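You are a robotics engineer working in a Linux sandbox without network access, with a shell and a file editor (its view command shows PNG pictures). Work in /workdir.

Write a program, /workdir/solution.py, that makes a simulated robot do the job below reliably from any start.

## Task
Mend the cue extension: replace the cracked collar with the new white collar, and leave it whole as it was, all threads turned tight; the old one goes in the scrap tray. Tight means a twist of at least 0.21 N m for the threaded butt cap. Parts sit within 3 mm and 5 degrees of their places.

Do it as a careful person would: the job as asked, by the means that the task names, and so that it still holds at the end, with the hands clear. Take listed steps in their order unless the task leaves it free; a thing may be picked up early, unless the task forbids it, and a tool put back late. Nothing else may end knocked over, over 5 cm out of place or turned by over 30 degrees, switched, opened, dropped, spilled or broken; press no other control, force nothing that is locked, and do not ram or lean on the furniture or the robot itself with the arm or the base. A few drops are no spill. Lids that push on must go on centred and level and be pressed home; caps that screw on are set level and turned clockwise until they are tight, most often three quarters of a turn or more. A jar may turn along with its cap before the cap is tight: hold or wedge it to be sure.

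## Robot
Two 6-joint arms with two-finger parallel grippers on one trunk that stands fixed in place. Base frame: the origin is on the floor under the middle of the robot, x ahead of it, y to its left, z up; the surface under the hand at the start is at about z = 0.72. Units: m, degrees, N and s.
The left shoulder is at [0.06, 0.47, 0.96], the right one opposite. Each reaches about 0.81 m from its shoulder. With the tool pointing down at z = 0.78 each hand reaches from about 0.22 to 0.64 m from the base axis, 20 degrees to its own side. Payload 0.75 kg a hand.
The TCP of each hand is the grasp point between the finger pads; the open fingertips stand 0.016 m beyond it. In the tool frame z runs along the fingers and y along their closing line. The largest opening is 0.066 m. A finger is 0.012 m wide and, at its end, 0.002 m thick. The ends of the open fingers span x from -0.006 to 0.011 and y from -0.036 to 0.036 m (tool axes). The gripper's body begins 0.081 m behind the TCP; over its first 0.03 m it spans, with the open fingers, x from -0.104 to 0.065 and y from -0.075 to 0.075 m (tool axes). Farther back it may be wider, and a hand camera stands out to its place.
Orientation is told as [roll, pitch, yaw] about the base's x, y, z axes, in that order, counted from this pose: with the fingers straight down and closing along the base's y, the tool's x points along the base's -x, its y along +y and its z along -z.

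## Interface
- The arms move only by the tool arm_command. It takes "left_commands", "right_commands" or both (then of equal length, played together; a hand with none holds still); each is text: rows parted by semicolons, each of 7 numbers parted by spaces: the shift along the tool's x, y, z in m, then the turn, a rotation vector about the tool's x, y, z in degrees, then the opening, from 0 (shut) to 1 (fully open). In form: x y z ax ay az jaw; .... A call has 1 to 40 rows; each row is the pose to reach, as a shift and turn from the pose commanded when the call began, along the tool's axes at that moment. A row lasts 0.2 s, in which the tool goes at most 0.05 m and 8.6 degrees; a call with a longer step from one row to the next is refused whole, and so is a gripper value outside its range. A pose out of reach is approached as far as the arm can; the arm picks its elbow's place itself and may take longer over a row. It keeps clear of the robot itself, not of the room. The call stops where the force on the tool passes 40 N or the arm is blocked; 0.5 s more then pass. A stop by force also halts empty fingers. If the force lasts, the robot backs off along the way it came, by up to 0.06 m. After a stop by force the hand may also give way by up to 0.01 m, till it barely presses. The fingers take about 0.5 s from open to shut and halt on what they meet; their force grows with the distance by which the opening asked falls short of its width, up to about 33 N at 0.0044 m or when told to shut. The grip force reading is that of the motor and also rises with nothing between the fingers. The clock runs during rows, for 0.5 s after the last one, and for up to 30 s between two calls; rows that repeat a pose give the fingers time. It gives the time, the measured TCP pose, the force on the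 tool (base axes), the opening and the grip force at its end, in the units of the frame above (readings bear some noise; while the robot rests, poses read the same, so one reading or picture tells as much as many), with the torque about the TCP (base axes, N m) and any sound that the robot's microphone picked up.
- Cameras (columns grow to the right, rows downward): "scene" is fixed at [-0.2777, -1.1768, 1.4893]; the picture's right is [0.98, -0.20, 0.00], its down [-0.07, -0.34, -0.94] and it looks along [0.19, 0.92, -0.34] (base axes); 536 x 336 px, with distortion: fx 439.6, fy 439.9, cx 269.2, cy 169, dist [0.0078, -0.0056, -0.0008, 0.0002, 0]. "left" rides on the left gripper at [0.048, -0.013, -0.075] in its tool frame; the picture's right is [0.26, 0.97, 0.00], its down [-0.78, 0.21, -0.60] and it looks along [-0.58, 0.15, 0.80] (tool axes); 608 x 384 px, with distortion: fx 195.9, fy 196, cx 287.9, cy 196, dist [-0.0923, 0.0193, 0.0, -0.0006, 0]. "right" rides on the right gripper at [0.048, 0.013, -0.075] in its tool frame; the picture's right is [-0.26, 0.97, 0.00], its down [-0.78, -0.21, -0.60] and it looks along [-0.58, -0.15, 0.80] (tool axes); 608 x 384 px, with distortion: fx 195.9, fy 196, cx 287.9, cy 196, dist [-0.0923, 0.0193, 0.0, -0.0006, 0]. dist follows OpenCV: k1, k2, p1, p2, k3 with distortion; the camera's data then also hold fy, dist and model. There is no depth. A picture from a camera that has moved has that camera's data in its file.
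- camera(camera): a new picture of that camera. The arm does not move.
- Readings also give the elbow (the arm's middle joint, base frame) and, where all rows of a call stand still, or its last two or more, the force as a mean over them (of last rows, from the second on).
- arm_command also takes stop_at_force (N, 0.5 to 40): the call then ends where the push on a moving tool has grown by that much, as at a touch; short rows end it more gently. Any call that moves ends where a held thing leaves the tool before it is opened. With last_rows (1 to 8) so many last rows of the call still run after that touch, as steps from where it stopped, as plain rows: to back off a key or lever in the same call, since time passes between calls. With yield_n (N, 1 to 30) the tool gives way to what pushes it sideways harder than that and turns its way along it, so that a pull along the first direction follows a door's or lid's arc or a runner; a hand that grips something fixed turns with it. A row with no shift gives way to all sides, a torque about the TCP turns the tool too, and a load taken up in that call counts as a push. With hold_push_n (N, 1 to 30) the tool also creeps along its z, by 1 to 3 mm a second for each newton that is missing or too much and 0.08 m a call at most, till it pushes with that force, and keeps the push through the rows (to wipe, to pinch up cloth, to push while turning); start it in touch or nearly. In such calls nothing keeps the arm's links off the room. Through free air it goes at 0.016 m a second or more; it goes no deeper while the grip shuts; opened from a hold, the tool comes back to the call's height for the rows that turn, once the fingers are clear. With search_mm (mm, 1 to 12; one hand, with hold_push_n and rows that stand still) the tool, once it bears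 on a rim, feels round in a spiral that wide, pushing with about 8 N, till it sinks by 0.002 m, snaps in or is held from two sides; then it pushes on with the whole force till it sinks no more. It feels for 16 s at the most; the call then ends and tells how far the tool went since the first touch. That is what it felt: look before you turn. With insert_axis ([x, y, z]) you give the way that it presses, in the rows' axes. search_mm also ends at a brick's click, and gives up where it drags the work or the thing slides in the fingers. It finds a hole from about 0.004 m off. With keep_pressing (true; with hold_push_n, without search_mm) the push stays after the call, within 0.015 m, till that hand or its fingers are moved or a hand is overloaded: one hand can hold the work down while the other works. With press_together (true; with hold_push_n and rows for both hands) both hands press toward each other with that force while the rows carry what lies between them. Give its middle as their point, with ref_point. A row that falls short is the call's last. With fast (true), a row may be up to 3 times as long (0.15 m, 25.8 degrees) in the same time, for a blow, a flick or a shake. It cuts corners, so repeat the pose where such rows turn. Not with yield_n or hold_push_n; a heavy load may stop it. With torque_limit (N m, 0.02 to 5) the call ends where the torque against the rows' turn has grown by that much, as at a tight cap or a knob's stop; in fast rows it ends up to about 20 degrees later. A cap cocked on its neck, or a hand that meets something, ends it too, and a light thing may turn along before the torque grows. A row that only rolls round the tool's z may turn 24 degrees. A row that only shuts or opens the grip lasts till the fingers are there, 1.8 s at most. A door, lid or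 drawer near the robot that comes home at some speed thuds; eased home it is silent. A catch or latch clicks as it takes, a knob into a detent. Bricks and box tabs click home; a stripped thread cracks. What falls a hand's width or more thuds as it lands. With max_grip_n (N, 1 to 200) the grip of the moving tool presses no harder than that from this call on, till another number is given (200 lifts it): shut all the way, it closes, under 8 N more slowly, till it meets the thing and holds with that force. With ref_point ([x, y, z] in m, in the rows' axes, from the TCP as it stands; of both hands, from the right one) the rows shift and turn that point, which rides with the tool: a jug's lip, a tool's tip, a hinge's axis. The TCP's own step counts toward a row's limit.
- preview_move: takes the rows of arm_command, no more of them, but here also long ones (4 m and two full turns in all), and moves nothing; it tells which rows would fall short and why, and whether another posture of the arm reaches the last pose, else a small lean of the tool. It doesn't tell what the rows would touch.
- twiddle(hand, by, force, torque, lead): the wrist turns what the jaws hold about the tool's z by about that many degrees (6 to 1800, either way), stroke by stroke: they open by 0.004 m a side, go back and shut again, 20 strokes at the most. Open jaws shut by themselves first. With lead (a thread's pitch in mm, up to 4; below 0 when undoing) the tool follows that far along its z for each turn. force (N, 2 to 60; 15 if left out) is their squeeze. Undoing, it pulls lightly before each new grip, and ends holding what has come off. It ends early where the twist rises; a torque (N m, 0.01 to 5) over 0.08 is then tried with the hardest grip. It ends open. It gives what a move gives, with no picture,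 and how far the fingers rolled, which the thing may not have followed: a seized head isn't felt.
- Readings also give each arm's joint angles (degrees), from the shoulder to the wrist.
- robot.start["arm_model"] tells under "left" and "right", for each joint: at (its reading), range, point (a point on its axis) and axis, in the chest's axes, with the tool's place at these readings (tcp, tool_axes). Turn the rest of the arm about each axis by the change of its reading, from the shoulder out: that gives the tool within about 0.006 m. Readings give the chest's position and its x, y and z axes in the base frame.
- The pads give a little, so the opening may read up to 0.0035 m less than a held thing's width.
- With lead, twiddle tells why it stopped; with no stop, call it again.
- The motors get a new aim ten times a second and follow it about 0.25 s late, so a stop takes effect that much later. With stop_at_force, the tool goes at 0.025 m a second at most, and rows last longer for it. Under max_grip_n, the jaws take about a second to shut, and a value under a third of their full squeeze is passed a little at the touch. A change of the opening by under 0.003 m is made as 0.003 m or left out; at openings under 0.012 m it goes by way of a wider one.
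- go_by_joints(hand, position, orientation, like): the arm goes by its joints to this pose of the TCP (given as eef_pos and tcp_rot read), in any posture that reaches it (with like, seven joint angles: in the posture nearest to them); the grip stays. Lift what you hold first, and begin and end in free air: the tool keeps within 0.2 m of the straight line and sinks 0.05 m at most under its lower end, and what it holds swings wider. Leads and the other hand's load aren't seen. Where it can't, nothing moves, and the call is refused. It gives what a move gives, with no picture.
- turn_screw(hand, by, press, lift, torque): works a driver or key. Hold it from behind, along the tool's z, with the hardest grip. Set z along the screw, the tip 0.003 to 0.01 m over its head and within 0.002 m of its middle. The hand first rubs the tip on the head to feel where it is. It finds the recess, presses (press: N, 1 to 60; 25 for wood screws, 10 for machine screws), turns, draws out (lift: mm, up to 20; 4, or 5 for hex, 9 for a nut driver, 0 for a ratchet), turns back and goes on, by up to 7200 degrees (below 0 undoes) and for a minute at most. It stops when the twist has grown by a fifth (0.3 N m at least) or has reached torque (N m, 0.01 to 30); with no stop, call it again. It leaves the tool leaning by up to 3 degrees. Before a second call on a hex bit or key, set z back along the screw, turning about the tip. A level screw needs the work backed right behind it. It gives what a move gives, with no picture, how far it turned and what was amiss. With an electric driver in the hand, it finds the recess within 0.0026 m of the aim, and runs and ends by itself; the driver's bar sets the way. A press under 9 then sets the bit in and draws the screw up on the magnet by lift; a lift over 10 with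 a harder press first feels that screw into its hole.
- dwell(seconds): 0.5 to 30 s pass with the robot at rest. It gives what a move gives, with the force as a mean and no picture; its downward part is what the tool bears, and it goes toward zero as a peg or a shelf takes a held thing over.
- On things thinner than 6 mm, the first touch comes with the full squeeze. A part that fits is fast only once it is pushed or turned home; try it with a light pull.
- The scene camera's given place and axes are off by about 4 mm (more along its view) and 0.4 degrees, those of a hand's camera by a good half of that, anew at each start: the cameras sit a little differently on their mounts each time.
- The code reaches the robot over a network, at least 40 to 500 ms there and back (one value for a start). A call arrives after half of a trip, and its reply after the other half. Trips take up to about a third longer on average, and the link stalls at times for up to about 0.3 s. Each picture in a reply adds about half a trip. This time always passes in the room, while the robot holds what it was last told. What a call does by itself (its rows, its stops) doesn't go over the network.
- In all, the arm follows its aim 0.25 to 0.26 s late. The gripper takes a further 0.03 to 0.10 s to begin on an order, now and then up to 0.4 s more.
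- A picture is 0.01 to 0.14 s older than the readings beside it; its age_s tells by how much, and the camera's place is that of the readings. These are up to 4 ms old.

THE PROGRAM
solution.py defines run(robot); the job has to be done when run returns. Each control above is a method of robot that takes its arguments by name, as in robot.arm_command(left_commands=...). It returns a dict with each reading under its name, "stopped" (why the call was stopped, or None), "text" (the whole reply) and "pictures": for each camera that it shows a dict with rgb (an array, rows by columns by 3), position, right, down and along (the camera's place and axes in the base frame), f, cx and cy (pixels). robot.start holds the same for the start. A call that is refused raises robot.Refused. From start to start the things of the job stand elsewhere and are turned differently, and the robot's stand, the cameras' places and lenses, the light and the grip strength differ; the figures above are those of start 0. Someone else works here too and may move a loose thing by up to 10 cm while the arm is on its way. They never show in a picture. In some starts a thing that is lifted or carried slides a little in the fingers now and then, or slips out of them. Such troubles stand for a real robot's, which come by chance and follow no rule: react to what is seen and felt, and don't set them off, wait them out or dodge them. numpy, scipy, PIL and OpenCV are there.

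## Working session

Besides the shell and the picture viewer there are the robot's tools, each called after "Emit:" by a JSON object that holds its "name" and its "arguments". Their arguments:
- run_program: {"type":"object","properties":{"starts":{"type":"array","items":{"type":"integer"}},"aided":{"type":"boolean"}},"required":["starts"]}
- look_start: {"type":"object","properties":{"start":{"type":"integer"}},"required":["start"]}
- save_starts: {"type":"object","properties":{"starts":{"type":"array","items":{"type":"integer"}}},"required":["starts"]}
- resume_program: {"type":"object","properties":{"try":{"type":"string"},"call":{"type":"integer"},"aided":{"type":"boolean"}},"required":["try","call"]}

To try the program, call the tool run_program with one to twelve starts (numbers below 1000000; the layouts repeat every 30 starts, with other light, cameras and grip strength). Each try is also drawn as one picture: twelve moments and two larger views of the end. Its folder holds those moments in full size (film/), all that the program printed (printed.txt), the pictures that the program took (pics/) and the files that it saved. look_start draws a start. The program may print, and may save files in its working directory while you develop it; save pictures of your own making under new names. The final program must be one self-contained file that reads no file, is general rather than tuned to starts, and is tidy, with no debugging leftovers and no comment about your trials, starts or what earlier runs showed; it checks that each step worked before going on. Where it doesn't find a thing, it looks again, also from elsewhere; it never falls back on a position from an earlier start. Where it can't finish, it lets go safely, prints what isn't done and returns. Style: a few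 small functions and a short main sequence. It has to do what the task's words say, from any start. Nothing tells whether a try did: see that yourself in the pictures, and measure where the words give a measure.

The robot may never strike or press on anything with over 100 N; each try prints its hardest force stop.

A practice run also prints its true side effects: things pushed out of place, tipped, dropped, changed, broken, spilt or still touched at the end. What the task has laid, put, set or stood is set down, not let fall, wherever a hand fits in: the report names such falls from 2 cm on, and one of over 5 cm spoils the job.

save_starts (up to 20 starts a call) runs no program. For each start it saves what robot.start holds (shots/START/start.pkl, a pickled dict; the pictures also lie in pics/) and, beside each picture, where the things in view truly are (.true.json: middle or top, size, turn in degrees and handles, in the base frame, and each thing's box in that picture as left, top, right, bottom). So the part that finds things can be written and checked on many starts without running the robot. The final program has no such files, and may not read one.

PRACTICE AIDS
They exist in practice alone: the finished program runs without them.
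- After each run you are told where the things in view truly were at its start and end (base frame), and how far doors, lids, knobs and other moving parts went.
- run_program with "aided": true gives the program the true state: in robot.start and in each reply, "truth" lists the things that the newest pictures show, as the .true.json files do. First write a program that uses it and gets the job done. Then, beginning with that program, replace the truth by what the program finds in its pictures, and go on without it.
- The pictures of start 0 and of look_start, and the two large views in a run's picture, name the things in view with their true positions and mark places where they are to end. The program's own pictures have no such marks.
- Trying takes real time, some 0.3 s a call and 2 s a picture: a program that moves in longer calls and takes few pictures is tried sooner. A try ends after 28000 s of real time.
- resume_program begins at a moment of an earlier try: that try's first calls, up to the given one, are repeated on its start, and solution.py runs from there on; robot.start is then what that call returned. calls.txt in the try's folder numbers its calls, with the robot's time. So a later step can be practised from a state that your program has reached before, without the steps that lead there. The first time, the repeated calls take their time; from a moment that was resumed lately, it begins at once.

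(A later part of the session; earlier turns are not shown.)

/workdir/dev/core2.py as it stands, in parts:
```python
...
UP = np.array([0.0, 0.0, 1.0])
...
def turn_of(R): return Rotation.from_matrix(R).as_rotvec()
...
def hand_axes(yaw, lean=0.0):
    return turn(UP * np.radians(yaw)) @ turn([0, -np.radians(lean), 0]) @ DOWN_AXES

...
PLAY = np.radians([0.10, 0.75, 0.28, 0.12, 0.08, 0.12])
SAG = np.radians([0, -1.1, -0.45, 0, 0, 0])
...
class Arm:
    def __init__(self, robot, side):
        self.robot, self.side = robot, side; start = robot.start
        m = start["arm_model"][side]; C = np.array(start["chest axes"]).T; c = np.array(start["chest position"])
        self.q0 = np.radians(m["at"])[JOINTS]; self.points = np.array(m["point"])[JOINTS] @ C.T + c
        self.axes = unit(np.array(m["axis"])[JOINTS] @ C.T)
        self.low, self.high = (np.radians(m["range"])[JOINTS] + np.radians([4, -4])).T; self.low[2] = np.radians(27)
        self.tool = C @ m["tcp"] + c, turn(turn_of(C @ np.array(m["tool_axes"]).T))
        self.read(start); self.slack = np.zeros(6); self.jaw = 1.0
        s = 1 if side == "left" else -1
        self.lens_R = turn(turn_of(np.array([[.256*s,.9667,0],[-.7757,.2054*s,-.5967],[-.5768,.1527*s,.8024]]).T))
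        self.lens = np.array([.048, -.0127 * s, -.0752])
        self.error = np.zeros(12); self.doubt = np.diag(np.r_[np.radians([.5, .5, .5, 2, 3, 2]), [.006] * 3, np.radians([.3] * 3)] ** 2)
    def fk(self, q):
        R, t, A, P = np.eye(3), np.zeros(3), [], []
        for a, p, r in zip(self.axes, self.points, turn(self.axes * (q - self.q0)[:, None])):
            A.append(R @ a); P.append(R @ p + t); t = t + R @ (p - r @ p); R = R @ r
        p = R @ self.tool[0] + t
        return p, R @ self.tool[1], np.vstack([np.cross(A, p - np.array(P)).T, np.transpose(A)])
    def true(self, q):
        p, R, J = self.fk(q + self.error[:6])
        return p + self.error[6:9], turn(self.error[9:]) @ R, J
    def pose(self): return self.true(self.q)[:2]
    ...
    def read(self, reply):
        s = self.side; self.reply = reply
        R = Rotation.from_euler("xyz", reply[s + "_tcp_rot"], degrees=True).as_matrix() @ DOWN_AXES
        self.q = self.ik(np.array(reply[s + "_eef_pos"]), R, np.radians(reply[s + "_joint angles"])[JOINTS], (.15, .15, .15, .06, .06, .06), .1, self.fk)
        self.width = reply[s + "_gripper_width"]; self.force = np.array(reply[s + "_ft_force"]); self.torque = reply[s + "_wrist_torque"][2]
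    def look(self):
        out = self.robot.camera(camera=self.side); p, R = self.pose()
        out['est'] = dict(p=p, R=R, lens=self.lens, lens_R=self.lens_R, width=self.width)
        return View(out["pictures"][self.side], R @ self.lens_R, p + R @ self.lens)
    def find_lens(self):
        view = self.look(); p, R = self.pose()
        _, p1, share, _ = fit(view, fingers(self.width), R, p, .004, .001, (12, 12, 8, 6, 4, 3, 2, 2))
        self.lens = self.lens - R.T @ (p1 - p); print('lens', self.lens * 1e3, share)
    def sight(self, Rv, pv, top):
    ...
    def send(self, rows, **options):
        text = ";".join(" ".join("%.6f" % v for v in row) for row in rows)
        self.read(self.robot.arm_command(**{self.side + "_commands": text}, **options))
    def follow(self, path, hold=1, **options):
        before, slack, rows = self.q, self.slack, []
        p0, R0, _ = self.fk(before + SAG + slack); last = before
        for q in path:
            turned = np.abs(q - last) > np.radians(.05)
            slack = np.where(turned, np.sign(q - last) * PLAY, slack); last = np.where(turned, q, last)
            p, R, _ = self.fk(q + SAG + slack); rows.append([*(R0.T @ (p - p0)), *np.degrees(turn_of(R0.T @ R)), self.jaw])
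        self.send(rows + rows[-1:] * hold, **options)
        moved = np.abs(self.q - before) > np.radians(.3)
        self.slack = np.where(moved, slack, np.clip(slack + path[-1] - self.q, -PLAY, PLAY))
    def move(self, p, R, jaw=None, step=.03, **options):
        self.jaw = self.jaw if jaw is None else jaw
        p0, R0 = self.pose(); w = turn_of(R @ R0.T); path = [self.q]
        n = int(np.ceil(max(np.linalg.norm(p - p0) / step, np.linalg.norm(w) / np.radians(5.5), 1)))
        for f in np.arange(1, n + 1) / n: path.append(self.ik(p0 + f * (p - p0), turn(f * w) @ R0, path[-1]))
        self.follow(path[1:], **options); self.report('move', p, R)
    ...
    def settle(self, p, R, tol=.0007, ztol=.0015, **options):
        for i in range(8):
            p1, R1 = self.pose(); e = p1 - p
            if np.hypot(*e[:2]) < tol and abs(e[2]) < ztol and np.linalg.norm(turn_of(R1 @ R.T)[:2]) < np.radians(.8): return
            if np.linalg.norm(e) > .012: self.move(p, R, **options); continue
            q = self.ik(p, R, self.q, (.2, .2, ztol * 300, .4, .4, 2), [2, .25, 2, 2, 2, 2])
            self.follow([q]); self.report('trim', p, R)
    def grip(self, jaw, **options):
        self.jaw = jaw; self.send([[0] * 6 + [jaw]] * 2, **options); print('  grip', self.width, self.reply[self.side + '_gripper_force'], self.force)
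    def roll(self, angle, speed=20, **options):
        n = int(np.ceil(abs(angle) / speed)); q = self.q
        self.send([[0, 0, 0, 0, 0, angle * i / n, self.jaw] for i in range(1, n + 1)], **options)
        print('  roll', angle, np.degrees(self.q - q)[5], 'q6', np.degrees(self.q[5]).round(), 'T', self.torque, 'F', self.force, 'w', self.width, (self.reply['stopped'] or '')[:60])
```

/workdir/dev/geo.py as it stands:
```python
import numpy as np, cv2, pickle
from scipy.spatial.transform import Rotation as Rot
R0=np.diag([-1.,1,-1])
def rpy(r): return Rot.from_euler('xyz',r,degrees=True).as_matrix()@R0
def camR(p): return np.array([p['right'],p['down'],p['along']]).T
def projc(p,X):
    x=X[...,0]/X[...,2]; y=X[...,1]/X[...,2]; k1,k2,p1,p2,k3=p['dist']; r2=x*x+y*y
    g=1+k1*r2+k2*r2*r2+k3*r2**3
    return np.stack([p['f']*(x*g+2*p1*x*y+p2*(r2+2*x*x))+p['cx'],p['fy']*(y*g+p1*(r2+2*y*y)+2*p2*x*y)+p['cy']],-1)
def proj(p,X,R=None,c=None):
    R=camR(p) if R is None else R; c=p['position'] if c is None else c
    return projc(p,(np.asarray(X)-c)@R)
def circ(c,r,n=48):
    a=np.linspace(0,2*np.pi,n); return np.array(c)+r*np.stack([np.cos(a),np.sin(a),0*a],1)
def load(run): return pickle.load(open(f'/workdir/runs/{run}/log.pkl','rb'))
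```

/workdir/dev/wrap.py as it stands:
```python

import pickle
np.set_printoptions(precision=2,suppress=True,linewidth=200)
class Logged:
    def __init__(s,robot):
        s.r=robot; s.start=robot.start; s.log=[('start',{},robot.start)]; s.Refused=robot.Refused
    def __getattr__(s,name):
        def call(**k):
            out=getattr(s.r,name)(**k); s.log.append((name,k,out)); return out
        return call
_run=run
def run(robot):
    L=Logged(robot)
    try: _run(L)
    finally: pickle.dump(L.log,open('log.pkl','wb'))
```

```bash
cd /workdir; python3 - <<'E'
import sys; sys.path.insert(0,'dev')
from geo import *
L=load('007_start26')
for i in (114,116,117,126,127,129):
    n,k,o=L[i]; print(i,n,{a:(b if a[-8:]!='commands' else b[:200]) for a,b in k.items()}); print('   ',o['text'][:700].replace('\n',' | '))
E
sed -n 110,132p runs/007_start26/calls.txt | cut -c1-150; ls runs/007_start26 runs/007_start26/film
```

```text
114 arm_command {'left_commands': '-0.001677 0.000890 -0.011577 0.346297 0.525535 -0.002315 0.000000;-0.002119 0.001017 -0.014219 0.410226 0.610316 -0.002954 0.000000;-0.002562 0.001144 -0.016861 0.474153 0.695099 -0.003600 0.000000;-0'}
    t: 122.0 | left_eef_pos: [0.4165, 0.0646, 0.8728] | left_tcp_rot: [1.0, -1.7, 99.5] | left_ft_force: [11.7, -13.8, -2.9] | left_wrist_torque: [-0.1, -0.06, 0.02] | left_gripper_width: 0.0296 | left_gripper_force: 32.6 | left_joint angles: [48.7, 44.5, 0.0, 57.1, 0.0, 80.4, 148.1] | left_elbow: [0.227, 0.2801, 1.1321] | right_eef_pos: [0.2764, -0.3021, 1.0539] | right_tcp_rot: [0.2, -0.5, -0.2] | right_ft_force: [0.5, -0.8, 0.1] | right_wrist_torque: [0.01, -0.01, -0.03] | right_gripper_width: 0.0659 | right_gripper_force: 0.1 | right_joint angles: [38.0, -16.4, 0.0, 108.5, -0.1, 87.4, 38.1] | right_elbow: [0.038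, -0.4872, 1.2648] | left joints allow a turn about the tool's z of: [320.0, -20.0] | chest position: [-0.0, -0.0001,
116 arm_command {'left_commands': '0.002061 -0.001128 0.015975 -0.362359 -0.689955 0.974307 0.000000;0.002061 -0.001128 0.015975 -0.362359 -0.689955 0.974307 0.000000'}
    t: 123.1 | left_eef_pos: [0.4174, 0.0645, 0.8721] | left_tcp_rot: [0.8, -1.6, 99.1] | left_ft_force: [-9.4, 9.1, -0.1] | left_wrist_torque: [0.13, 0.18, 0.0] | left_gripper_width: 0.0296 | left_gripper_force: 33.1 | left_joint angles: [48.7, 44.5, 0.0, 57.0, -0.2, 80.2, 147.8] | left_elbow: [0.227, 0.2801, 1.1321] | right_eef_pos: [0.2764, -0.3021, 1.0539] | right_tcp_rot: [0.2, -0.5, -0.2] | right_ft_force: [0.3, 0.4, -0.2] | right_wrist_torque: [0.0, -0.02, 0.0] | right_gripper_width: 0.0659 | right_gripper_force: 0.0 | right_joint angles: [38.0, -16.4, 0.0, 108.5, -0.1, 87.4, 38.1] | right_elbow: [0.038, -0.4872, 1.2648] | left joints allow a turn about the tool's z of: [320.0, -20.0] | chest position: [-0.0, -0.0001, 0.960
117 arm_command {'left_commands': '0.000000 0.000000 0.000000 0.000000 0.000000 0.000000 0.800000;0.000000 0.000000 0.000000 0.000000 0.000000 0.000000 0.800000'}
    t: 125.2 | left_eef_pos: [0.4175, 0.0641, 0.872] | left_tcp_rot: [0.8, -1.5, 99.1] | left_ft_force: [2.2, -2.5, 0.6] | left_mean force: [2.08, -2.62, 0.91] | left_wrist_torque: [0.21, 0.11, -0.04] | left_gripper_width: 0.0526 | left_gripper_force: 0.1 | left_joint angles: [48.7, 44.5, 0.0, 57.1, -0.1, 80.0, 147.8] | left_elbow: [0.227, 0.2801, 1.1321] | right_eef_pos: [0.2764, -0.3021, 1.0539] | right_tcp_rot: [0.2, -0.5, -0.2] | right_ft_force: [0.6, -0.2, -0.5] | right_mean force: [-0.04, 0.19, 0.13] | right_wrist_torque: [0.02, 0.02, 0.0] | right_gripper_width: 0.0659 | right_gripper_force: 0.0 |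 right_joint angles: [38.0, -16.4, 0.0, 108.5, -0.1, 87.4, 38.1] | right_elbow: [0.038, -0.4872, 1.2648] | left joints allow a turn 
126 arm_command {'left_commands': '0.000000 0.000000 0.000000 0.000000 0.000000 0.000000 0.000000;0.000000 0.000000 0.000000 0.000000 0.000000 0.000000 0.000000'}
    t: 135.9 | left_eef_pos: [0.4174, 0.0651, 0.8705] | left_tcp_rot: [-1.0, -2.2, 159.3] | left_ft_force: [-10.1, 11.8, 0.3] | left_mean force: [-9.69, 11.31, 0.14] | left_wrist_torque: [-0.55, -0.09, -0.05] | left_gripper_width: 0.0307 | left_gripper_force: 32.7 | left_joint angles: [48.5, 45.2, 0.0, 56.2, 0.1, 81.0, -152.3] | left_elbow: [0.229, 0.279, 1.1291] | right_eef_pos: [0.2764, -0.3021, 1.0539] | right_tcp_rot: [0.2, -0.6, -0.2] | right_ft_force: [-0.6, 0.4, 0.2] | right_mean force: [0.26, -0.1, 0.13] | right_wrist_torque: [0.0, 0.0, -0.03] | right_gripper_width: 0.0659 | right_gripper_force: 0.1 | right_joint angles: [38.0, -16.4, 0.0, 108.5, -0.1, 87.4, 38.1] | right_elbow: [0.038, -0.4872, 1.2648] | left joints allow a
127 arm_command {'left_commands': '0.000000 0.000000 0.000000 0.000000 0.000000 -20.000000 0.000000;0.000000 0.000000 0.000000 0.000000 0.000000 -40.000000 0.000000;0.000000 0.000000 0.000000 0.000000 0.000000 -60.000000 0.000000;0.000'}
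    t: 137.9 | left_eef_pos: [0.4352, 0.081, 0.8705] | left_tcp_rot: [-1.6, 2.0, -100.9] | left_ft_force: [4.0, -3.4, 1.5] | left_wrist_torque: [0.26, 0.13, 0.01] | left_gripper_width: 0.0 | left_gripper_force: 25.9 | left_joint angles: [46.3, 45.3, 0.0, 56.1, -0.8, 81.2, -54.5] | left_elbow: [0.2362, 0.2861, 1.1291] | right_eef_pos: [0.2764, -0.3021, 1.0539] | right_tcp_rot: [0.2, -0.6, -0.2] | right_ft_force: [-0.4, -0.3, -0.6] | right_wrist_torque: [-0.02, 0.03, 0.0] | right_gripper_width: 0.0659 | right_gripper_force: 0.1 | right_joint angles: [38.0, -16.4, 0.0, 108.5, -0.1, 87.4, 38.1] | right_elbow: [0.038, -0.4872, 1.2648] | left joints allow a turn about the tool's z of: [120.0, -230.0] | chest position: [-0.0, -0.0001, 0.
129 arm_command {'left_commands': '0.000000 0.000000 0.000000 0.000000 0.000000 -20.000000 0.000000;0.000000 0.000000 0.000000 0.000000 0.000000 -40.000000 0.000000;0.000000 0.000000 0.000000 0.000000 0.000000 -60.000000 0.000000;0.000'}
    t: 139.6 | left_eef_pos: [0.4376, 0.0845, 0.8698] | left_tcp_rot: [2.6, 1.2, -1.2] | left_ft_force: [-1.3, 3.5, -0.7] | left_wrist_torque: [-0.15, -0.2, -0.03] | left_gripper_width: 0.0 | left_gripper_force: 25.9 | left_joint angles: [46.0, 45.2, 0.0, 56.2, -1.0, 81.2, 44.9] | left_elbow: [0.2369, 0.2869, 1.129] | right_eef_pos: [0.2764, -0.3021, 1.054] | right_tcp_rot: [0.2, -0.6, -0.2] | right_ft_force: [0.5, 0.0, -0.5] | right_wrist_torque: [0.0, 0.0, -0.02] | right_gripper_width: 0.0659 | right_gripper_force: 0.0 | right_joint angles: [38.0, -16.4, 0.0, 108.5, -0.1, 87.4, 38.1] | right_elbow: [0.038, -0.4872, 1.2648] | left joints allow a turn about the tool's z of: [220.0, -130.0] | chest position: [-0.0, -0.0001, 0.9601]
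110 118.8 s arm_command
111 118.9 s camera
112 120.5 s arm_command
113 120.6 s camera
114 122.0 s arm_command
115 122.1 s camera
116 123.1 s arm_command
117 125.2 s arm_command
118 128.8 s arm_command
119 128.8 s camera
120 129.9 s arm_command
121 130.8 s arm_command
122 131.8 s arm_command
123 132.8 s arm_command
124 133.8 s arm_command
125 134.7 s arm_command
126 135.9 s arm_command
127 137.9 s arm_command
128 138.0 s camera
129 139.6 s arm_command
130 139.7 s camera
131 141.3 s arm_command
132 141.4 s camera
runs/007_start26:
calls.txt
film
film.png
log.pkl
pics
printed.txt
solution.py

runs/007_start26/film:
00_0s.png
01_18s.png
02_29s.png
03_46s.png
04_58s.png
05_77s.png
06_88s.png
07_106s.png
08_119s.png
09_140s.png
10_157s.png
11_176s.png
```

```bash
cd /workdir; python3 - <<'E'
import sys; sys.path.insert(0,'dev')
from geo import *
L=load('007_start26')
ims=[]
for i in (113,115,119,128):
    p=L[i][2]['pictures']['left']; im=p['rgb'][::-1,::-1]
    print(i,[(t['name'][:8],t['centre'],t['tilt'],t['yaw']) for t in L[i][2]['truth'] if 'cap' in t['name'] or 'blue' in t['name']])
    ims.append(cv2.resize(im[40:300,170:470],None,fx=2,fy=2,interpolation=cv2.INTER_CUBIC))
cv2.imwrite('/tmp/m.png',np.vstack([np.hstack(ims[:2]),np.hstack(ims[2:])])[...,::-1])
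print(L[127][2]['stopped'])
E
```

```text
113 [('blue inl', [0.415, 0.06, 0.84], 0, -90.0), ('threaded', [0.415, 0.06, 0.86], 0, -42.0)]
115 [('blue inl', [0.415, 0.06, 0.84], 0, -90.0), ('threaded', [0.415, 0.06, 0.865], 1, -42.0)]
119 [('blue inl', [0.415, 0.06, 0.84], 0, -90.0), ('threaded', [0.415, 0.06, 0.86], 0, -42.0)]
128 [('blue inl', [0.415, 0.06, 0.84], 0, -90.0), ('threaded', [0.415, 0.06, 0.86], 0, -85.0)]
stopped in row 5 (left hand): the held thing left the tool; the commanded pose is now the measured one
```

View /tmp/m.png

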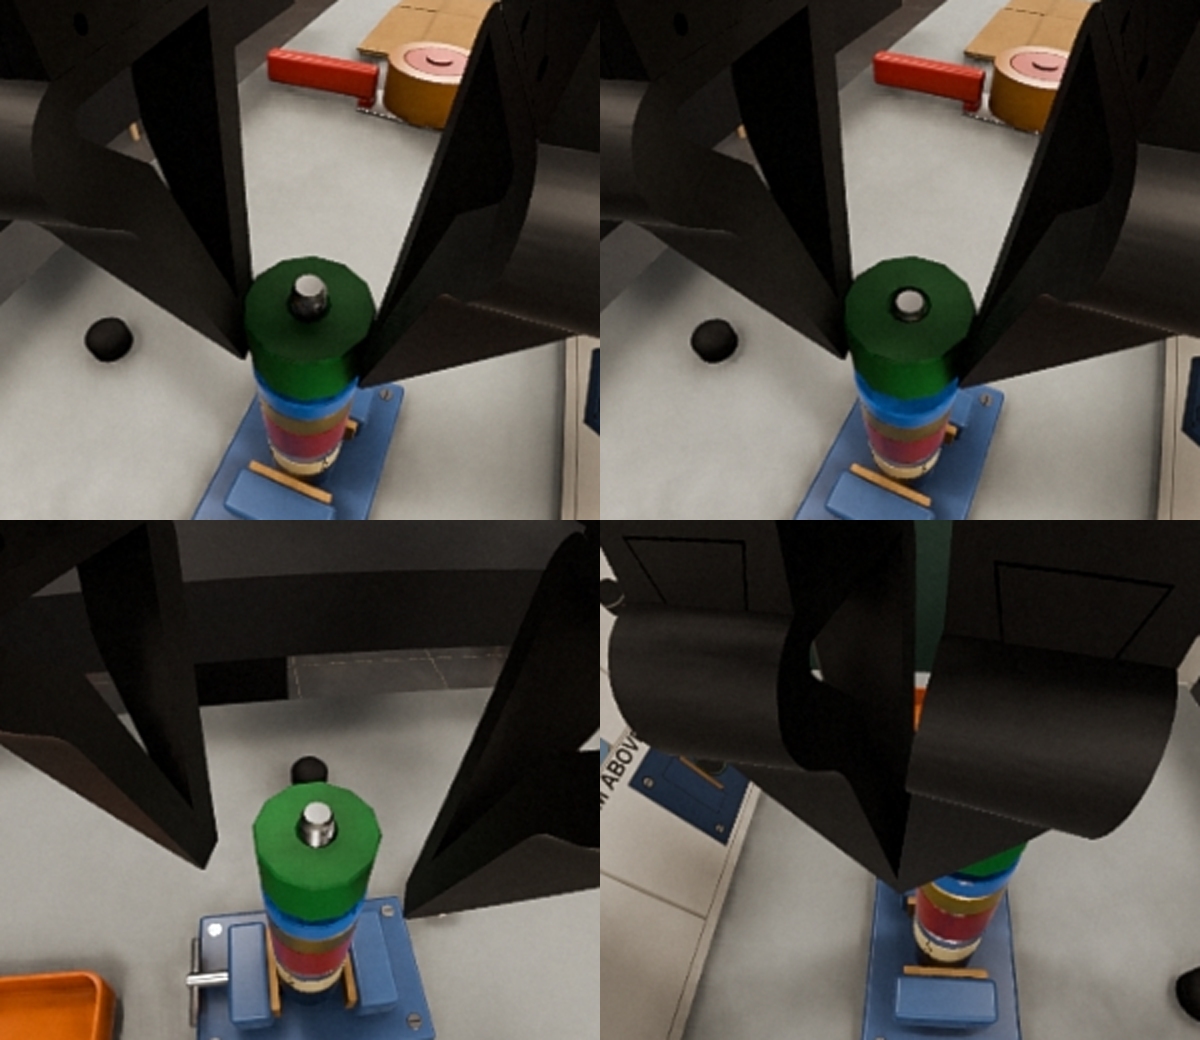

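```bash
cd /workdir; python3 - <<'E'
import json,glob
for s in range(30):
    T={}
    for f in glob.glob(f'shots/{s}/pics/*.true.json'):
        d=json.load(open(f)); d=d if isinstance(d,list) else d.get('things',d)
        for t in d: T[t['name']]=t
    def g(w):
        r=[t for n,t in T.items() if w in n]
        return (r[0].get('centre') or r[0].get('top'))[:2] if r else None
    print(s,'rod',g('bumper'),'white',g('white'),'tray',g('tray'), [ (n,t['yaw']) for n,t in T.items() if 'vise' in n or 'tray' in n])
print(list(T))
E
```

```text
0 rod [0.415, -0.04] white [0.306, 0.049] tray [0.455, -0.2] [('scrap tray', -90.0)]
1 rod [0.415, -0.04] white [0.312, -0.135] tray [0.334, 0.114] [('scrap tray', -108.0), ('orange scrap tray', -108.0)]
2 rod [0.415, 0.06] white [0.293, 0.145] tray [0.455, -0.1] [('scrap tray', -90.0), ('orange scrap tray', -90.0)]
3 rod [0.465, 0.16] white [0.4, 0.309] tray [0.505, 0.0] [('scrap tray', -90.0), ('orange scrap tray', -90.0)]
4 rod [0.415, 0.06] white [0.519, 0.235] tray [0.455, -0.1] [('scrap tray', -90.0), ('orange scrap tray', -90.0)]
5 rod [0.415, 0.06] white [0.409, 0.183] tray [0.455, -0.1] [('scrap tray', -90.0), ('orange scrap tray', -90.0)]
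6 rod [0.415, 0.06] white [0.384, 0.153] tray [0.455, -0.1] [('scrap tray', -90.0), ('orange scrap tray', -90.0)]
7 rod [0.465, 0.16] white [0.467, 0.294] tray [0.505, 0.0] [('scrap tray', -90.0), ('orange scrap tray', -90.0)]
8 rod [0.415, 0.06] white [0.237, 0.15] tray [0.455, -0.1] [('scrap tray', -90.0), ('orange scrap tray', -90.0)]
9 rod [0.465, 0.11] white [0.318, 0.177] tray [0.505, -0.05] [('scrap tray', -90.0), ('orange scrap tray', -90.0)]
10 rod [0.465, 0.11] white [0.376, 0.168] tray [0.505, -0.05] [('scrap tray', -90.0), ('orange scrap tray', -90.0)]
11 rod [0.465, 0.11] white [0.308, 0.11] tray [0.505, -0.05] [('scrap tray', -90.0), ('orange scrap tray', -90.0)]
12 rod None white [0.327, 0.14] tray [0.505, -0.05] [('scrap tray', -90.0), ('orange scrap tray', -90.0)]
13 rod None white [0.294, 0.145] tray [0.505, -0.05] [('scrap tray', -90.0), ('orange scrap tray', -90.0)]
14 rod [0.465, 0.06] white [0.395, 0.138] tray [0.505, -0.1] [('scrap tray', -90.0), ('orange scrap tray', -90.0)]
15 rod [0.415, -0.04] white [0.323, 0.131] tray [0.455, -0.2] [('scrap tray', -90.0), ('orange scrap tray', -90.0)]
16 rod [0.415, 0.06] white [0.339, -0.085] tray [0.455, -0.1] [('scrap tray', -90.0), ('orange scrap tray', -90.0)]
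17 rod [0.465, 0.11] white [0.484, 0.25] tray [0.505, -0.05] [('scrap tray', -90.0), ('orange scrap tray', -90.0)]
18 rod [0.415, 0.06] white [0.329, 0.15] tray [0.455, -0.1] [('scrap tray', -90.0), ('orange scrap tray', -90.0)]
19 rod [0.415, 0.06] white [0.322, -0.057] tray [0.455, -0.1] [('scrap tray', -90.0), ('orange scrap tray', -90.0)]
20 rod [0.415, -0.04] white [0.33, 0.18] tray [0.455, -0.2] [('scrap tray', -90.0), ('orange scrap tray', -90.0)]
21 rod None white [0.518, 0.182] tray [0.505, -0.05] [('scrap tray', -90.0), ('orange scrap tray', -90.0)]
22 rod [0.415, 0.06] white [0.489, 0.186] tray [0.455, -0.1] [('scrap tray', -90.0), ('orange scrap tray', -90.0)]
23 rod [0.515, 0.11] white [0.49, 0.213] tray [0.555, -0.05] [('scrap tray', -90.0)]
24 rod [0.415, 0.06] white [0.308, -0.026] tray [0.455, -0.1] [('scrap tray', -90.0), ('orange scrap tray', -90.0)]
25 rod [0.415, 0.06] white [0.347, 0.179] tray [0.455, -0.1] [('scrap tray', -90.0), ('orange scrap tray', -90.0)]
26 rod [0.415, 0.06] white [0.372, 0.143] tray [0.455, -0.1] [('scrap tray', -90.0), ('orange scrap tray', -90.0)]
27 rod None white [0.403, 0.209] tray [0.505, 0.0] [('scrap tray', -90.0), ('orange scrap tray', -90.0)]
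28 rod None white [0.352, 0.01] tray [0.455, -0.1] [('scrap tray', -90.0), ('orange scrap tray', -90.0)]
29 rod [0.477, -0.18] white [0.52, -0.217] tray [0.416, -0.098] [('scrap tray', -144.0), ('orange scrap tray', -144.0)]
['white collar', 'silver trim ring', 'red wooden sleeve', 'threaded butt cap', 'push-on bumper', 'cracked collar', 'scrap tray', 'orange scrap tray']
```

```bash
cd /workdir; python3 - <<'E'
s=open('dev/core2.py').read()
s=s.replace("self.read(start); self.slack = np.zeros(6); self.jaw = 1.0","self.read(start); self.aim = self.q; self.jaw = 1.0")
a=s.index("    def follow("); b=s.index("    def move(")
s=s[:a]+'''    def follow(self, path, pressing=False, **options):
        before, rows = self.q, []
        p0, R0, _ = self.fk(self.aim + SAG); last, slack = before, np.clip(self.aim - before, -PLAY, PLAY)
        for q in path[:39]:
            turned = np.abs(q - last) > np.radians(.05)
            slack = np.where(turned, np.sign(q - last) * PLAY, slack); last = np.where(turned, q, last)
            p, R, _ = self.fk(q + SAG + slack); rows.append([*(R0.T @ (p - p0)), *np.degrees(turn_of(R0.T @ R)), self.jaw])
        self.send(rows + rows[-1:], **options); self.aim = q + slack
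        if self.reply["stopped"]: self.aim = self.q
        elif not pressing:
            self.aim = self.q + np.where(np.abs(self.q - before) > np.radians(.3), slack, np.clip(self.aim - self.q, -PLAY, PLAY))
        if len(path) > 39 and not self.reply["stopped"]: self.follow(path[39:], pressing, **options)
'''+s[b:]
s=s.replace("""        print('  roll', angle""","""        self.aim = np.r_[self.aim[:5], self.q[5]]
        print('  roll', angle""")
open('dev/core3.py','w').write(s)
E
cat > dev/exp4.py <<'E'

def truth(robot,names):
    for n,k,o in robot.log[::-1]:
        if o.get('truth'):
            r=[t for t in o['truth'] if any(w in t['name'] for w in names)]
            print('   #%d'%(len(robot.log)-1),[(t['name'],t['centre'],t['tilt'],t['yaw']) for t in r]); return r
def run(robot):
    a=Arm(robot,'left'); b=Arm(robot,'right'); pv=np.array([.415,.06,.72]); Rv=np.eye(3)
    b.move(np.array([.28,-.3,1.05]),hand_axes(0))
    yaw=-49; V=hand_axes(yaw); Ln=hand_axes(yaw,10); G=np.array([.0038,0,.016])
    a.move(pv+[-.03,.04,.25],V); a.find_lens(); a.sight(Rv,pv,.165)
    def park(spot,tip,lean,name,G):
        spot=np.array([*spot,.72]); R=hand_axes(np.degrees(np.arctan2(spot[1]-.47,spot[0]-.06)),lean); t=spot+UP*tip-R@G
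        a.move(t+UP*.17,R); a.move(t+UP*.03,R); a.look(); truth(robot,[name])
        a.move(t-UP*.004,R,step=.006,pressing=True); a.move(*a.pose())
        a.grip(.8); a.look(); truth(robot,[name]); a.move(t+UP*.04,R); a.look(); truth(robot,[name]); a.move(t+UP*.18,R)
    def take(name,z0,z1,tip,lean,G):
        print(name); R=hand_axes(yaw,lean); t=pv+UP*(z0+tip)-R@G
        a.move(t*[1,1,0]+UP*.915,R,jaw=.8); a.sight(Rv,pv,z1)
        a.move(t+UP*.012,R); a.sight(Rv,pv,z1); a.settle(t,R,ztol=.001); a.sight(Rv,pv,z1); a.settle(t,R,ztol=.001)
        a.grip(0); a.sight(Rv,pv,z0); truth(robot,[name])
        return t,R
    def lift(name,t,R,z0):
        a.move(t+UP*(.166-z0),R,step=.008); a.sight(Rv,pv,z0); truth(robot,[name])
        if a.reply['stopped'] or a.width<.02: raise Exception('lost')
    t,R=take('bump',.147,.165,.003,10,G); lift('bump',t,R,.140); park([.27,.08],.003,10,'bump',G)
    C=np.array([0,0,.016])
    a.move(pv+UP*.19,V); a.sight(Rv,pv,.145)
    a.settle(pv+UP*.146,V)
    for k in range(7):
        a.roll(-160*0+np.degrees(a.q[5])+160); a.sight(Rv,pv,.125); R=hand_axes(np.degrees(np.arctan2(*-a.pose()[1][1::-1,0])))
        a.settle(pv+UP*(.144+.001*k),R); a.grip(0)
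        if k==0:
            for j in range(6): a.roll(-3,speed=1)
            a.roll(-302)
        else: a.roll(-320)
        p,R=a.pose()
        a.move(p+UP*.008,R,step=.004,pressing=True); a.sight(Rv,pv,.125); truth(robot,['cap'])
        if a.pose()[0][2]-p[2]>.0025: break
        a.move(p,R); a.grip(.8)
    else: return
    R=hand_axes(np.degrees(np.arctan2(*-a.pose()[1][1::-1,0])))
    a.move(pv+UP*.19,R,step=.005); a.roll(160); a.sight(Rv,pv,.125); truth(robot,['cap'])
    if a.width<.02: return
    park([.27,.15],.004,0,'cap',C)
    for (name,z0,z1,lean),spot in zip([('blue',.115,.125,10),('brass',.101,.115,10),('sleeve',.073,.101,10),('silver',.063,.073,10),('cracked',.045,.063,22)],[(.27,.22),(.34,.23),(.335,.0),(.41,.23),(.47,.19)]):
        tip=.0035 if z1-z0<.015 else .008 if z1-z0<.02 else .014
        t,R=take(name,z0,z1,tip,lean,G); lift(name,t,R,z0); park(spot,tip,lean,name,G)
    a.move(pv+[-.1,.08,.25],V,jaw=1); a.look()
    a.move(pv+[-.02,.1,.2],V); a.look()
E
cat dev/core3.py dev/exp4.py dev/wrap.py > solution.py
```

```text
(no output)
```

Emit:
{"name": "run_program", "arguments": {"starts": [56], "aided": true}}

```text
start 56: the program ran to its end; ended at 347 s after 236 calls; force stops 0; side effects: none; picture: runs/008_start56/film.png
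truly, at the start (base frame, m): white collar middle [0.372, 0.144, 0.729], turned 125.0 degrees; silver trim ring middle [0.415, 0.06, 0.788], turned -90.0 degrees; red wooden sleeve middle [0.415, 0.06, 0.807], turned -90.0 degrees; brass balance weight middle [0.415, 0.06, 0.828], turned -90.0 degrees; threaded butt cap middle [0.415, 0.06, 0.855], turned -90.0 degrees; cracked collar middle [0.415, 0.06, 0.774], turned -90.0 degrees; scrap tray top [0.455, -0.1, 0.724], turned -90.0 degrees; orange scrap tray middle [0.455, -0.1, 0.732], turned -90.0 degrees; cue extension leaflet middle [0.645, 0.052, 0.853], turned -90.0 degrees; red tape gun middle [0.364, 0.465, 0.749], turned 0.0 degrees
truly, at the end (base frame, m): white collar middle [0.372, 0.144, 0.729], turned 125.0 degrees; silver trim ring middle [0.414, 0.23, 0.725], turned -71.0 degrees; red wooden sleeve middle [0.337, -0.002, 0.734], turned -98.0 degrees; brass balance weight middle [0.342, 0.226, 0.727], turned -77.0 degrees; blue inlay ring middle [0.272, 0.215, 0.725], turned -88.0 degrees; threaded butt cap middle [0.274, 0.143, 0.73], turned -100.0 degrees; push-on bumper middle [0.27, 0.079, 0.729], turned -102.0 degrees; cracked collar middle [0.476, 0.187, 0.729], turned -73.0 degrees; scrap tray top [0.455, -0.1, 0.724], turned -90.0 degrees; cue extension leaflet middle [0.645, 0.052, 0.853], turned -90.0 degrees; orange scrap tray middle [0.455, -0.1, 0.732], turned -90.0 degrees; red tape gun middle [0.364, 0.465, 0.749], turned 0.0 degrees
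[0.414, 0.061, 0.889], 0, -86.0)]
  move [ 0.13 -3.91  2.15] [-0.34 -0.27 -0.28] F [ 8.8 -6.3 -1.1] 
  move [ 0.02 -0.89  2.41] [-0.08  0.09 -0.1 ] F [ 0.3 -0.3  3.1] 
   #203 [('silver trim ring', [0.41, 0.229, 0.756], 0, -72.0)]
  move [2.99 0.91 4.42] [-0.26 -0.24  0.19] F [-9.1  5.5 16. ] 
  move [ 1.17 -1.08 -0.18] [-0.23 -0.36 -0.22] F [-1.8 -0.1  5.9] 
  grip 0.0525 0.0 [ 1.5 -0.2 -0.7]
   #207 [('silver trim ring', [0.414, 0.23, 0.725], 0, -71.0)]
  move [-0.91  3.86  0.02] [0.13 0.33 0.61] F [ 4.2 -2.3 -6.8] 
   #209 [('silver trim ring', [0.414, 0.23, 0.725], 0, -71.0)]
  move [ 0.45 -1.88 -0.91] [ 0.01 -0.06  0.03] F [ 2.4 -0.8 -6.5] 
cracked
  move [-0.28 -0.33 -2.65] [ 0.32 -0.03 -0.24] F [-5.5  6.4  0.5] 
  sight#212 0.89 jump [-0.33  0.33 -0.22] [ 0.02 -0.04 -0.03] at [ -2.23   1.87 192.13] axis [ 14.07 -15.95]
  move [-2.7   2.24  0.84] [-0.11 -0.02 -0.05] F [ 1.3 -1.3  3.9] 
  sight#214 0.88 jump [-0.38  0.28 -0.34] [0.08 0.14 0.13] at [-4.7   4.38 81.76] axis [ 13.99 -16.21]
  move [ 0.8   0.17 -0.66] [0.37 0.39 0.18] F [-5.9  6.2  3.3] 
  trim [ 2.02  0.16 -1.21] [ 0.12 -0.11  0.16] F [ 8.2 -9.1 -6. ] 
  trim [0.39 0.45 0.08] [-0.11  0.19  0.43] F [ 7.4 -7.7 -6.1] 
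  sight#218 0.87 jump [-0.13 -0.22  0.39] [ 0.16 -0.01 -0.16] at [-1.36  2.1  69.72] axis [ 13.99 -16.09]
  grip 0.0299 33.5 [ 4.8 -4.6 -0.7]
  sight#220 0.90 jump [0.11 0.13 0.27] [0.02 0.12 0.14] at [-2.11  1.75 70.08] axis [ 13.91 -15.95]
   #220 [('cracked collar', [0.415, 0.06, 0.774], 0, -89.0)]
  move [-0.25  0.8   0.1 ] [ 0.26  0.04 -0.11] F [ 1.8 -1.4 -6.7] 
  sight#222 0.91 jump [ 0.49 -0.31 -0.09] [-0.19 -0.29 -0.06] at [ -1.38   2.35 190.28] axis [ 14.26 -16.17]
   #222 [('cracked collar', [0.415, 0.061, 0.894], 0, -88.0)]
  move [ 0.71 -2.13  2.08] [-0.3   0.13 -0.26] F [10.4 -6.2 -2.7] 
  move [-0.05  2.38  1.72] [-0.03 -0.27  0.1 ] F [-0.4 -0.3  4.3] 
   #225 [('cracked collar', [0.47, 0.193, 0.759], 0, -73.0)]
  move [ 5.58 -2.4   5.14] [-0.4  -0.77  0.28] F [-6.   4.8 12.7] 
  move [ 0.61 -0.72  0.  ] [-0.05 -0.07  0.09] F [-6.5  4.7  8.1] 
  grip 0.0528 0.1 [-0.9  0.6 -0.6]
   #229 [('cracked collar', [0.476, 0.187, 0.729], 0, -73.0)]
  move [ 0.75 -1.82 -2.  ] [-0.01  0.09  0.23] F [ 7.8 -5.  -7.4] 
   #231 [('cracked collar', [0.476, 0.187, 0.729], 0, -73.0)]
  move [-1.02 -1.01  0.1 ] [ 0.16 -0.21 -0.05] F [ 1.3 -1.2 -6. ] 
  move [-0.05  4.03  0.82] [-0.16  0.14 -0.2 ] F [-4.2  6.2 -1.8] 
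  move [-1.15 -0.98 -2.99] [ 0.34  0.15 -0.14] F [-7.7  6.3  0.2]
```

```bash
cd /workdir; grep -v trim runs/008_start56/printed.txt | cut -c1-150 | sed -n 1,135p
```

```text
  move [-0.61 -0.22  6.28] [ 0.22 -0.51 -0.2 ] F [4.7 4.3 3.5] 
  move [ 0.79  0.62 -3.23] [0.57 0.37 0.  ] F [-3.2  3.6  0.9] 
lens [ 45.7  -10.58 -70.23] 0.95
  sight#4 0.72 jump [-0.45 -6.62  0.16] [-1.44 -1.43 -0.34] at [-29.67  34.   246.93] axis [ 1.06 -0.88]
bump
  move [ 0.09 -1.44 -1.44] [ 0.26  0.28 -0.04] F [-6.3  5.6  0. ] 
  sight#6 0.73 jump [-0.27  0.68 -0.65] [ 0.2   0.13 -0.04] at [  0.45  -1.49 192.91] axis [ 6.11 -7.06]
  move [ 0.59 -1.24  1.39] [-0.22 -0.17  0.08] F [ 0.3 -0.6  3.7] 
  sight#8 0.76 jump [-0.01 -0.37  0.07] [-0.04 -0.02  0.01] at [  1.22  -2.33 179.87] axis [ 6.72 -7.75]
  move [-1.3   0.39 -0.53] [-0.26 -0.19  0.09] F [ 0.2 -0.7  3.3] 
  sight#14 0.74 jump [ 0.09  0.1  -0.17] [ 0.1   0.04 -0.06] at [  1.08  -0.57 166.88] axis [ 6.64 -7.51]
  grip 0.0265 32.7 [-3.3  3.7  2.6]
  sight#16 0.75 jump [-0.07  0.23 -0.21] [-0.06 -0.    0.07] at [  0.78  -0.73 166.68] axis [ 6.65 -7.6 ]
   #16 [('push-on bumper', [0.415, 0.06, 0.876], 0, -90.0)]
  move [-0.28  0.26 -3.46] [-0.03  0.04 -0.1 ] F [ 1.6 -2.4 -6.8] 
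  sight#18 0.70 jump [ 0.2  -0.3   0.28] [0. 0. 0.] at [  0.54  -0.77 189.24] axis [ 6.48 -7.55]
   #18 [('push-on bumper', [0.415, 0.06, 0.899], 0, -90.0)]
  move [-1.21 -1.04  5.82] [-0.27  0.11  0.05] F [ 5.7 -9.6 -1.2] 
  move [ 1.49  0.7  -1.1 ] [ 0.1  -0.09 -0.04] F [ 0.  -1.2  3.5] 
   #21 [('push-on bumper', [0.271, 0.08, 0.758], 0, -103.0)]
  move [0.96 0.62 3.79] [-0.04  0.1   0.15] F [-7.2 14.7 19.2] 
  move [ 0.1  -0.26  0.01] [-0.01 -0.03 -0.01] F [-5.4  9.6  9.5] 
  grip 0.0528 0.0 [-0.8  1.   0.3]
   #25 [('push-on bumper', [0.27, 0.079, 0.729], 0, -102.0)]
  move [ 1.89 -0.63  0.62] [-0.22 -0.11  0.07] F [ 0.1 -2.3 -7.3] 
   #27 [('push-on bumper', [0.27, 0.079, 0.729], 0, -102.0)]
  move [ 0.15  1.46 -0.16] [-0.14 -0.05 -0.03] F [ 1.6 -1.5 -6.7] 
  move [ 1.02  0.56 -3.05] [0.56 0.19 0.24] F [-10.5  10.3  -2.3] 
  sight#30 0.67 jump [-0.13  0.1  -0.25] [-0.08 -0.02  0.02] at [  0.89   0.65 186.7 ] axis [-0.17  0.48]
  move [ 1.26 -1.54  2.23] [0.06 0.05 0.05] F [ 0.  -0.5  2.9] 
  roll 159.72600467854892 -159.4883467234645 q6 -160.0 T 0.0 F [ 8.1 -9.5 -4.1] w 0.0528 
  sight#36 0.60 jump [-1.67  0.71  0.69] [-0.24 -0.33 -0.28] at [ -2.16   1.84 145.7 ] axis [ 0.35 -0.1 ]
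  grip 0.0304 32.6 [-3.7  3.6  2. ]
  roll -3 1.4663848633365435 q6 -159.0 T -0.18 F [ 0.2 -0.9  1.9] w 0.0302 
  roll -3 2.857256641557028 q6 -156.0 T -0.15 F [ 0.9 -1.6  2.2] w 0.0299 
  roll -3 2.4690123481636275 q6 -153.0 T -0.29 F [ 4.8 -5.4  5.7] w 0.0296 
  roll -3 2.8160873905248653 q6 -150.0 T -0.34 F [ 3.8 -4.4  5.7] w 0.0294 
  roll -3 2.807231774220667 q6 -148.0 T -0.4 F [ 2.8 -3.2  6.1] w 0.0294 
  roll -3 3.6704569762208004 q6 -144.0 T -0.24 F [ 8.7 -9.7  7.5] w 0.0294 
  roll -302 303.1326462458875 q6 159.0 T -0.02 F [ 0.5 -1.6  5.8] w 0.0294 
  move [-0.29  0.   -7.9 ] [0.09 0.06 0.09] F [ -5.2   4.4 -20. ] 
  sight#50 0.55 jump [ 0.5   0.46 -0.43] [0.   0.08 0.18] at [  0.13  -1.31 143.19] axis [ 0.15 -0.43]
   #50 [('threaded butt cap', [0.415, 0.06, 0.856], 0, -141.0)]
  move [ 0.42  0.46 -0.43] [0.1  0.06 0.36] F [ 6.9 -6.2 -4.7] 
  grip 0.0525 0.1 [ 3.4 -4.6  0.9]
  roll 319.386255619994 -318.8922827321969 q6 -160.0 T -0.01 F [  9.5 -10.6  -2.3] w 0.0525 
  sight#54 0.61 jump [-0.51 -0.29  0.4 ] [-0.01 -0.12  0.02] at [ -0.09  -1.49 143.12] axis [ 0.47 -0.55]
  grip 0.0296 33.1 [-3.6  3.7  1.6]
  roll -320 319.40500471385195 q6 160.0 T -0.01 F [-11.5  10.9   0.4] w 0.0296 
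  move [-0.26  0.03 -8.03] [0.18 0.19 0.4 ] F [ -3.7   3.2 -17.7] 
  sight#60 0.56 jump [ 0.26  0.49 -0.19] [0.   0.04 0.04] at [ -0.47  -0.5  144.8 ] axis [-0.34 -0.15]
   #60 [('threaded butt cap', [0.415, 0.06, 0.857], 0, 179.0)]
  move [ 0.16  0.44 -0.22] [0.19 0.18 0.36] F [-5.2  6.  -7.2] 
  grip 0.0525 0.1 [ 3.1 -3.1  1.6]
  roll 319.8365652978122 -319.1675478104668 q6 -159.0 T 0.03 F [ 4.7 -4.9 -3.8] w 0.0525 
  sight#64 0.63 jump [-0.79  0.01  0.07] [ 0.16  0.01 -0.2 ] at [ -1.49   0.67 143.45] axis [-0.33  0.07]
  grip 0.0299 33.1 [ 5.2 -6.5 -1.1]
  roll -320 319.46960189096075 q6 160.0 T -0.04 F [ 2.5 -2.8  1.1] w 0.0299 
  move [-0.51  0.43 -6.25] [0.31 0.17 0.29] F [  2.1  -2.9 -17.7] 
  sight#70 0.56 jump [ 0.97  0.03 -0.4 ] [-0.19 -0.04  0.13] at [ -0.52  -0.43 148.74] axis [-0.33 -0.15]
   #70 [('threaded butt cap', [0.415, 0.06, 0.858], 0, 144.0)]
  move [0.79 0.45 1.26] [0.05 0.1  0.42] F [ 5.8 -6.5 -3.6] 
  grip 0.0525 0.0 [ 6.2 -7.  -0.1]
  roll 320.3079194949522 -319.67366237083485 q6 -159.0 T -0.02 F [ 10.3 -12.   -1.1] w 0.0525 
  sight#74 0.60 jump [-0.58 -0.3   0.28] [-0.07 -0.03 -0.04] at [ -1.59  -1.04 148.5 ] axis [-0.15 -0.59]
  grip 0.0302 32.6 [-1.2  0.3  2.3]
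  roll -320 319.4977982264758 q6 160.0 T -0.05 F [-7.1  8.1  1. ] w 0.0299 
  move [-0.32  0.1  -7.91] [0.08 0.04 0.32] F [ -3.2   3.2 -18.2] 
  sight#83 0.56 jump [0.58 0.28 0.03] [0.06 0.12 0.17] at [ -0.5   -0.11 148.45] axis [-0.42  0.11]
   #83 [('threaded butt cap', [0.415, 0.06, 0.859], 0, 105.0)]
  move [ 0.43  0.42 -0.08] [ 0.04 -0.01  0.48] F [ 10.8 -11.3   2.2] 
  grip 0.0528 0.0 [ 6.3 -7.4  0. ]
  roll 320.4592096342825 -319.94893519679357 q6 -159.0 T 0.0 F [ 1.  -0.4 -2.5] w 0.0528 
  sight#87 0.64 jump [-0.53 -0.58 -0.  ] [ 0.01 -0.13 -0.22] at [ -1.2   -0.1  147.99] axis [-0.13 -0.03]
  grip 0.0304 33.1 [ 5. -6.  0.]
  roll -320 319.41791022141854 q6 160.0 T 0.02 F [-0.6  0.7  0.6] w 0.0302 
  move [ 0.07  0.33 -4.95] [0.2  0.01 0.59] F [ 7.5 -8.7 -4.5] 
  sight#92 0.52 jump [0.11 0.38 0.18] [-0.12 -0.07  0.14] at [ -0.01  -0.63 153.1 ] axis [ 0.43 -0.31]
   #92 [('threaded butt cap', [0.416, 0.06, 0.864], 0, 65.0)]
  move [ 0.21 -1.05 -3.76] [-0.14 -0.04  0.35] F [ 1.4 -2.1 -4.8] 
  roll 160 -159.60843187315018 q6 1.0 T -0.02 F [  9.5 -10.7  -1.6] w 0.0302 
  sight#95 0.63 jump [ 0.97 -0.72 -0.41] [ 0.33  0.29 -0.03] at [  1.55  -1.52 186.74] axis [-0.24  0.02]
   #95 [('threaded butt cap', [0.417, 0.058, 0.898], 0, -94.0)]
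  move [-0.15  1.74  6.22] [-0.16 -0.34 -0.27] F [ 5.4 -7.3 -1.9] 
  move [ 0.27 -0.95  0.63] [-0.16  0.19 -0.12] F [ 0.6 -0.9  3. ] 
   #98 [('threaded butt cap', [0.272, 0.145, 0.759], 0, -103.0)]
  move [ 2.13 -2.44  5.11] [-0.36 -0.22 -0.33] F [-5.6  7.3 22.1] 
  move [ 0.05 -0.12  0.  ] [ 0.04 -0.08 -0.1 ] F [-0.4  0.8 12.3] 
  grip 0.0528 0.0 [ 0.6 -0.5 -0.9]
   #102 [('threaded butt cap', [0.274, 0.143, 0.73], 0, -100.0)]
  move [ 0.68 -0.69 -3.17] [-0.07 -0.11 -0.24] F [ 4.6 -6.9 -7.8] 
   #104 [('threaded butt cap', [0.274, 0.143, 0.73], 0, -100.0)]
  move [-0.82 -0.72  0.32] [-0.01  0.12  0.45] F [ 0.4 -1.1 -6.2] 
blue
  move [-4.07  0.92 -1.95] [ 0.26  0.42 -0.26] F [-10.    9.5  -1.7] 
  sight#107 0.74 jump [ 0.85 -0.32 -0.45] [0.1  0.16 0.07] at [ -2.59  -0.13 192.6 ] axis [ 5.94 -7.18]
  move [-0.21 -0.87  0.08] [ 0.01  0.05 -0.01] F [ 1.1 -1.6  4. ] 
  sight#109 0.81 jump [ 0.11 -0.47  0.08] [ 0.05 -0.02 -0.06] at [  0.54  -2.07 147.07] axis [ 6.49 -7.45]
  move [-0.2  -0.34  1.07] [-0.01 -0.03  0.01] F [ 0.6 -1.   3.2] 
  sight#112 0.82 jump [ 0.18  0.08 -0.36] [0.02 0.11 0.06] at [  1.48  -0.83 133.63] axis [ 6.52 -7.45]
  grip 0.0299 33.4 [ 5.6 -6.4  0.4]
  sight#122 0.75 jump [ 0.17 -0.38  0.39] [-0.03  0.09 -0.05] at [  0.88   0.23 135.05] axis [ 6.35 -7.35]
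   #122 [('blue inlay ring', [0.415, 0.06, 0.84], 0, -89.0)]
  move [ 0.74 -0.7  -2.82] [0.26 0.05 0.06] F [ 2.  -1.  -6.1] 
  sight#124 0.80 jump [-0.8  -0.   -0.04] [ 0.17 -0.26 -0.03] at [  0.57  -1.43 183.05] axis [ 6.73 -7.08]
   #124 [('blue inlay ring', [0.416, 0.059, 0.888], 0, -89.0)]
  move [-0.51 -2.15  4.87] [-0.7  -0.64  0.06] F [ 4.9 -5.2 -0.2] 
  move [ 0.19  3.54 -3.58] [0.04 0.2  0.13] F [-1.2  1.   3.2] 
   #127 [('blue inlay ring', [0.271, 0.222, 0.748], 0, -90.0)]
  move [ 0.54 -2.44  6.55] [-0.13 -0.22  0.14] F [-4.8  7.5 19.8] 
  move [-0.34 -0.28  0.09] [0.22 0.09 0.22] F [-2.3  3.5  0.3] 
  grip 0.0528 0.0 [ 1.1 -1.   0.6]
   #131 [('blue inlay ring', [0.272, 0.215, 0.725], 0, -88.0)]
  move [ 0.45 -3.63  5.26] [-0.47 -0.4  -0.25] F [ 4.5 -4.9 -7.6] 
   #133 [('blue inlay ring', [0.272, 0.215, 0.725], 0, -88.0)]
  move [-1.39  1.96 -1.24] [-0.15 -0.16  0.17] F [ 0.6 -1.2 -6. ] 
brass
  move [ 1.94  0.92 -8.94] [ 0.64  0.45 -0.2 ] F [-8.7  9.1 -0.6] 
  sight#136 0.77 jump [-0.55 -0.15 -0.17] [ 0.03 -0.13  0.05] at [  2.02   0.03 185.9 ] axis [ 6.2  -6.87]
  move [-0.26  1.18  2.69] [0.23 0.07 0.19] F [ 1.  -1.7  2.9] 
  sight#138 0.82 jump [1.12 0.16 0.03] [-0.09  0.29  0.09] at [  1.5    0.62 135.64] axis [ 6.21 -7.34]
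  move [-1.16  0.9  -0.97] [0.19 0.18 0.37] F [-0.6  1.5  3.2] 
  sight#143 0.85 jump [ 0.14 -0.15  0.31] [-0.    0.06 -0.04] at [  1.46  -0.97 120.69] axis [ 6.71 -7.4 ]
  grip 0.0302 33.1 [ 5.7 -6.2 -0.4]
  sight#148 0.94 jump [ 0.1   0.28 -0.13] [-0.04 -0.04 -0.07] at [  1.37  -0.98 121.26] axis [ 6.82 -7.53]
   #148 [('brass balance weight', [0.416, 0.06, 0.828], 0, -89.0)]
  move [ 1.07 -0.77 -3.79] [ 0.18 -0.06 -0.15] F [ 2.8 -3.8 -6.8] 
  sight#150 0.95 jump [-0.55  0.44  0.18] [-0.05 -0.03  0.09] at [  1.15  -1.06 182.3 ] axis [ 6.6  -7.38]
   #150 [('brass balance weight', [0.415, 0.06, 0.889], 0, -88.0)]
  move [ 0.85 -0.36  4.56] [-0.44 -0.48  0.24] F [ 6.4 -7.  -2.5] 
  move [1.6  1.47 0.68] [-0.14  0.06 -0.16] F [0.7 0.  2.8] 
   #153 [('brass balance weight', [0.341, 0.231, 0.756], 0, -79.0)]
  move [ 2.09 -3.34  4.69] [-0.44 -0.46  0.04] F [-8.6  8.4 24.2] 
  move [ 0.05 -0.23  0.01] [ 0.04 -0.06  0.11] F [-5.6  5.8 12.9] 
  grip 0.0528 0.0 [0.2 0.6 0.4]
```

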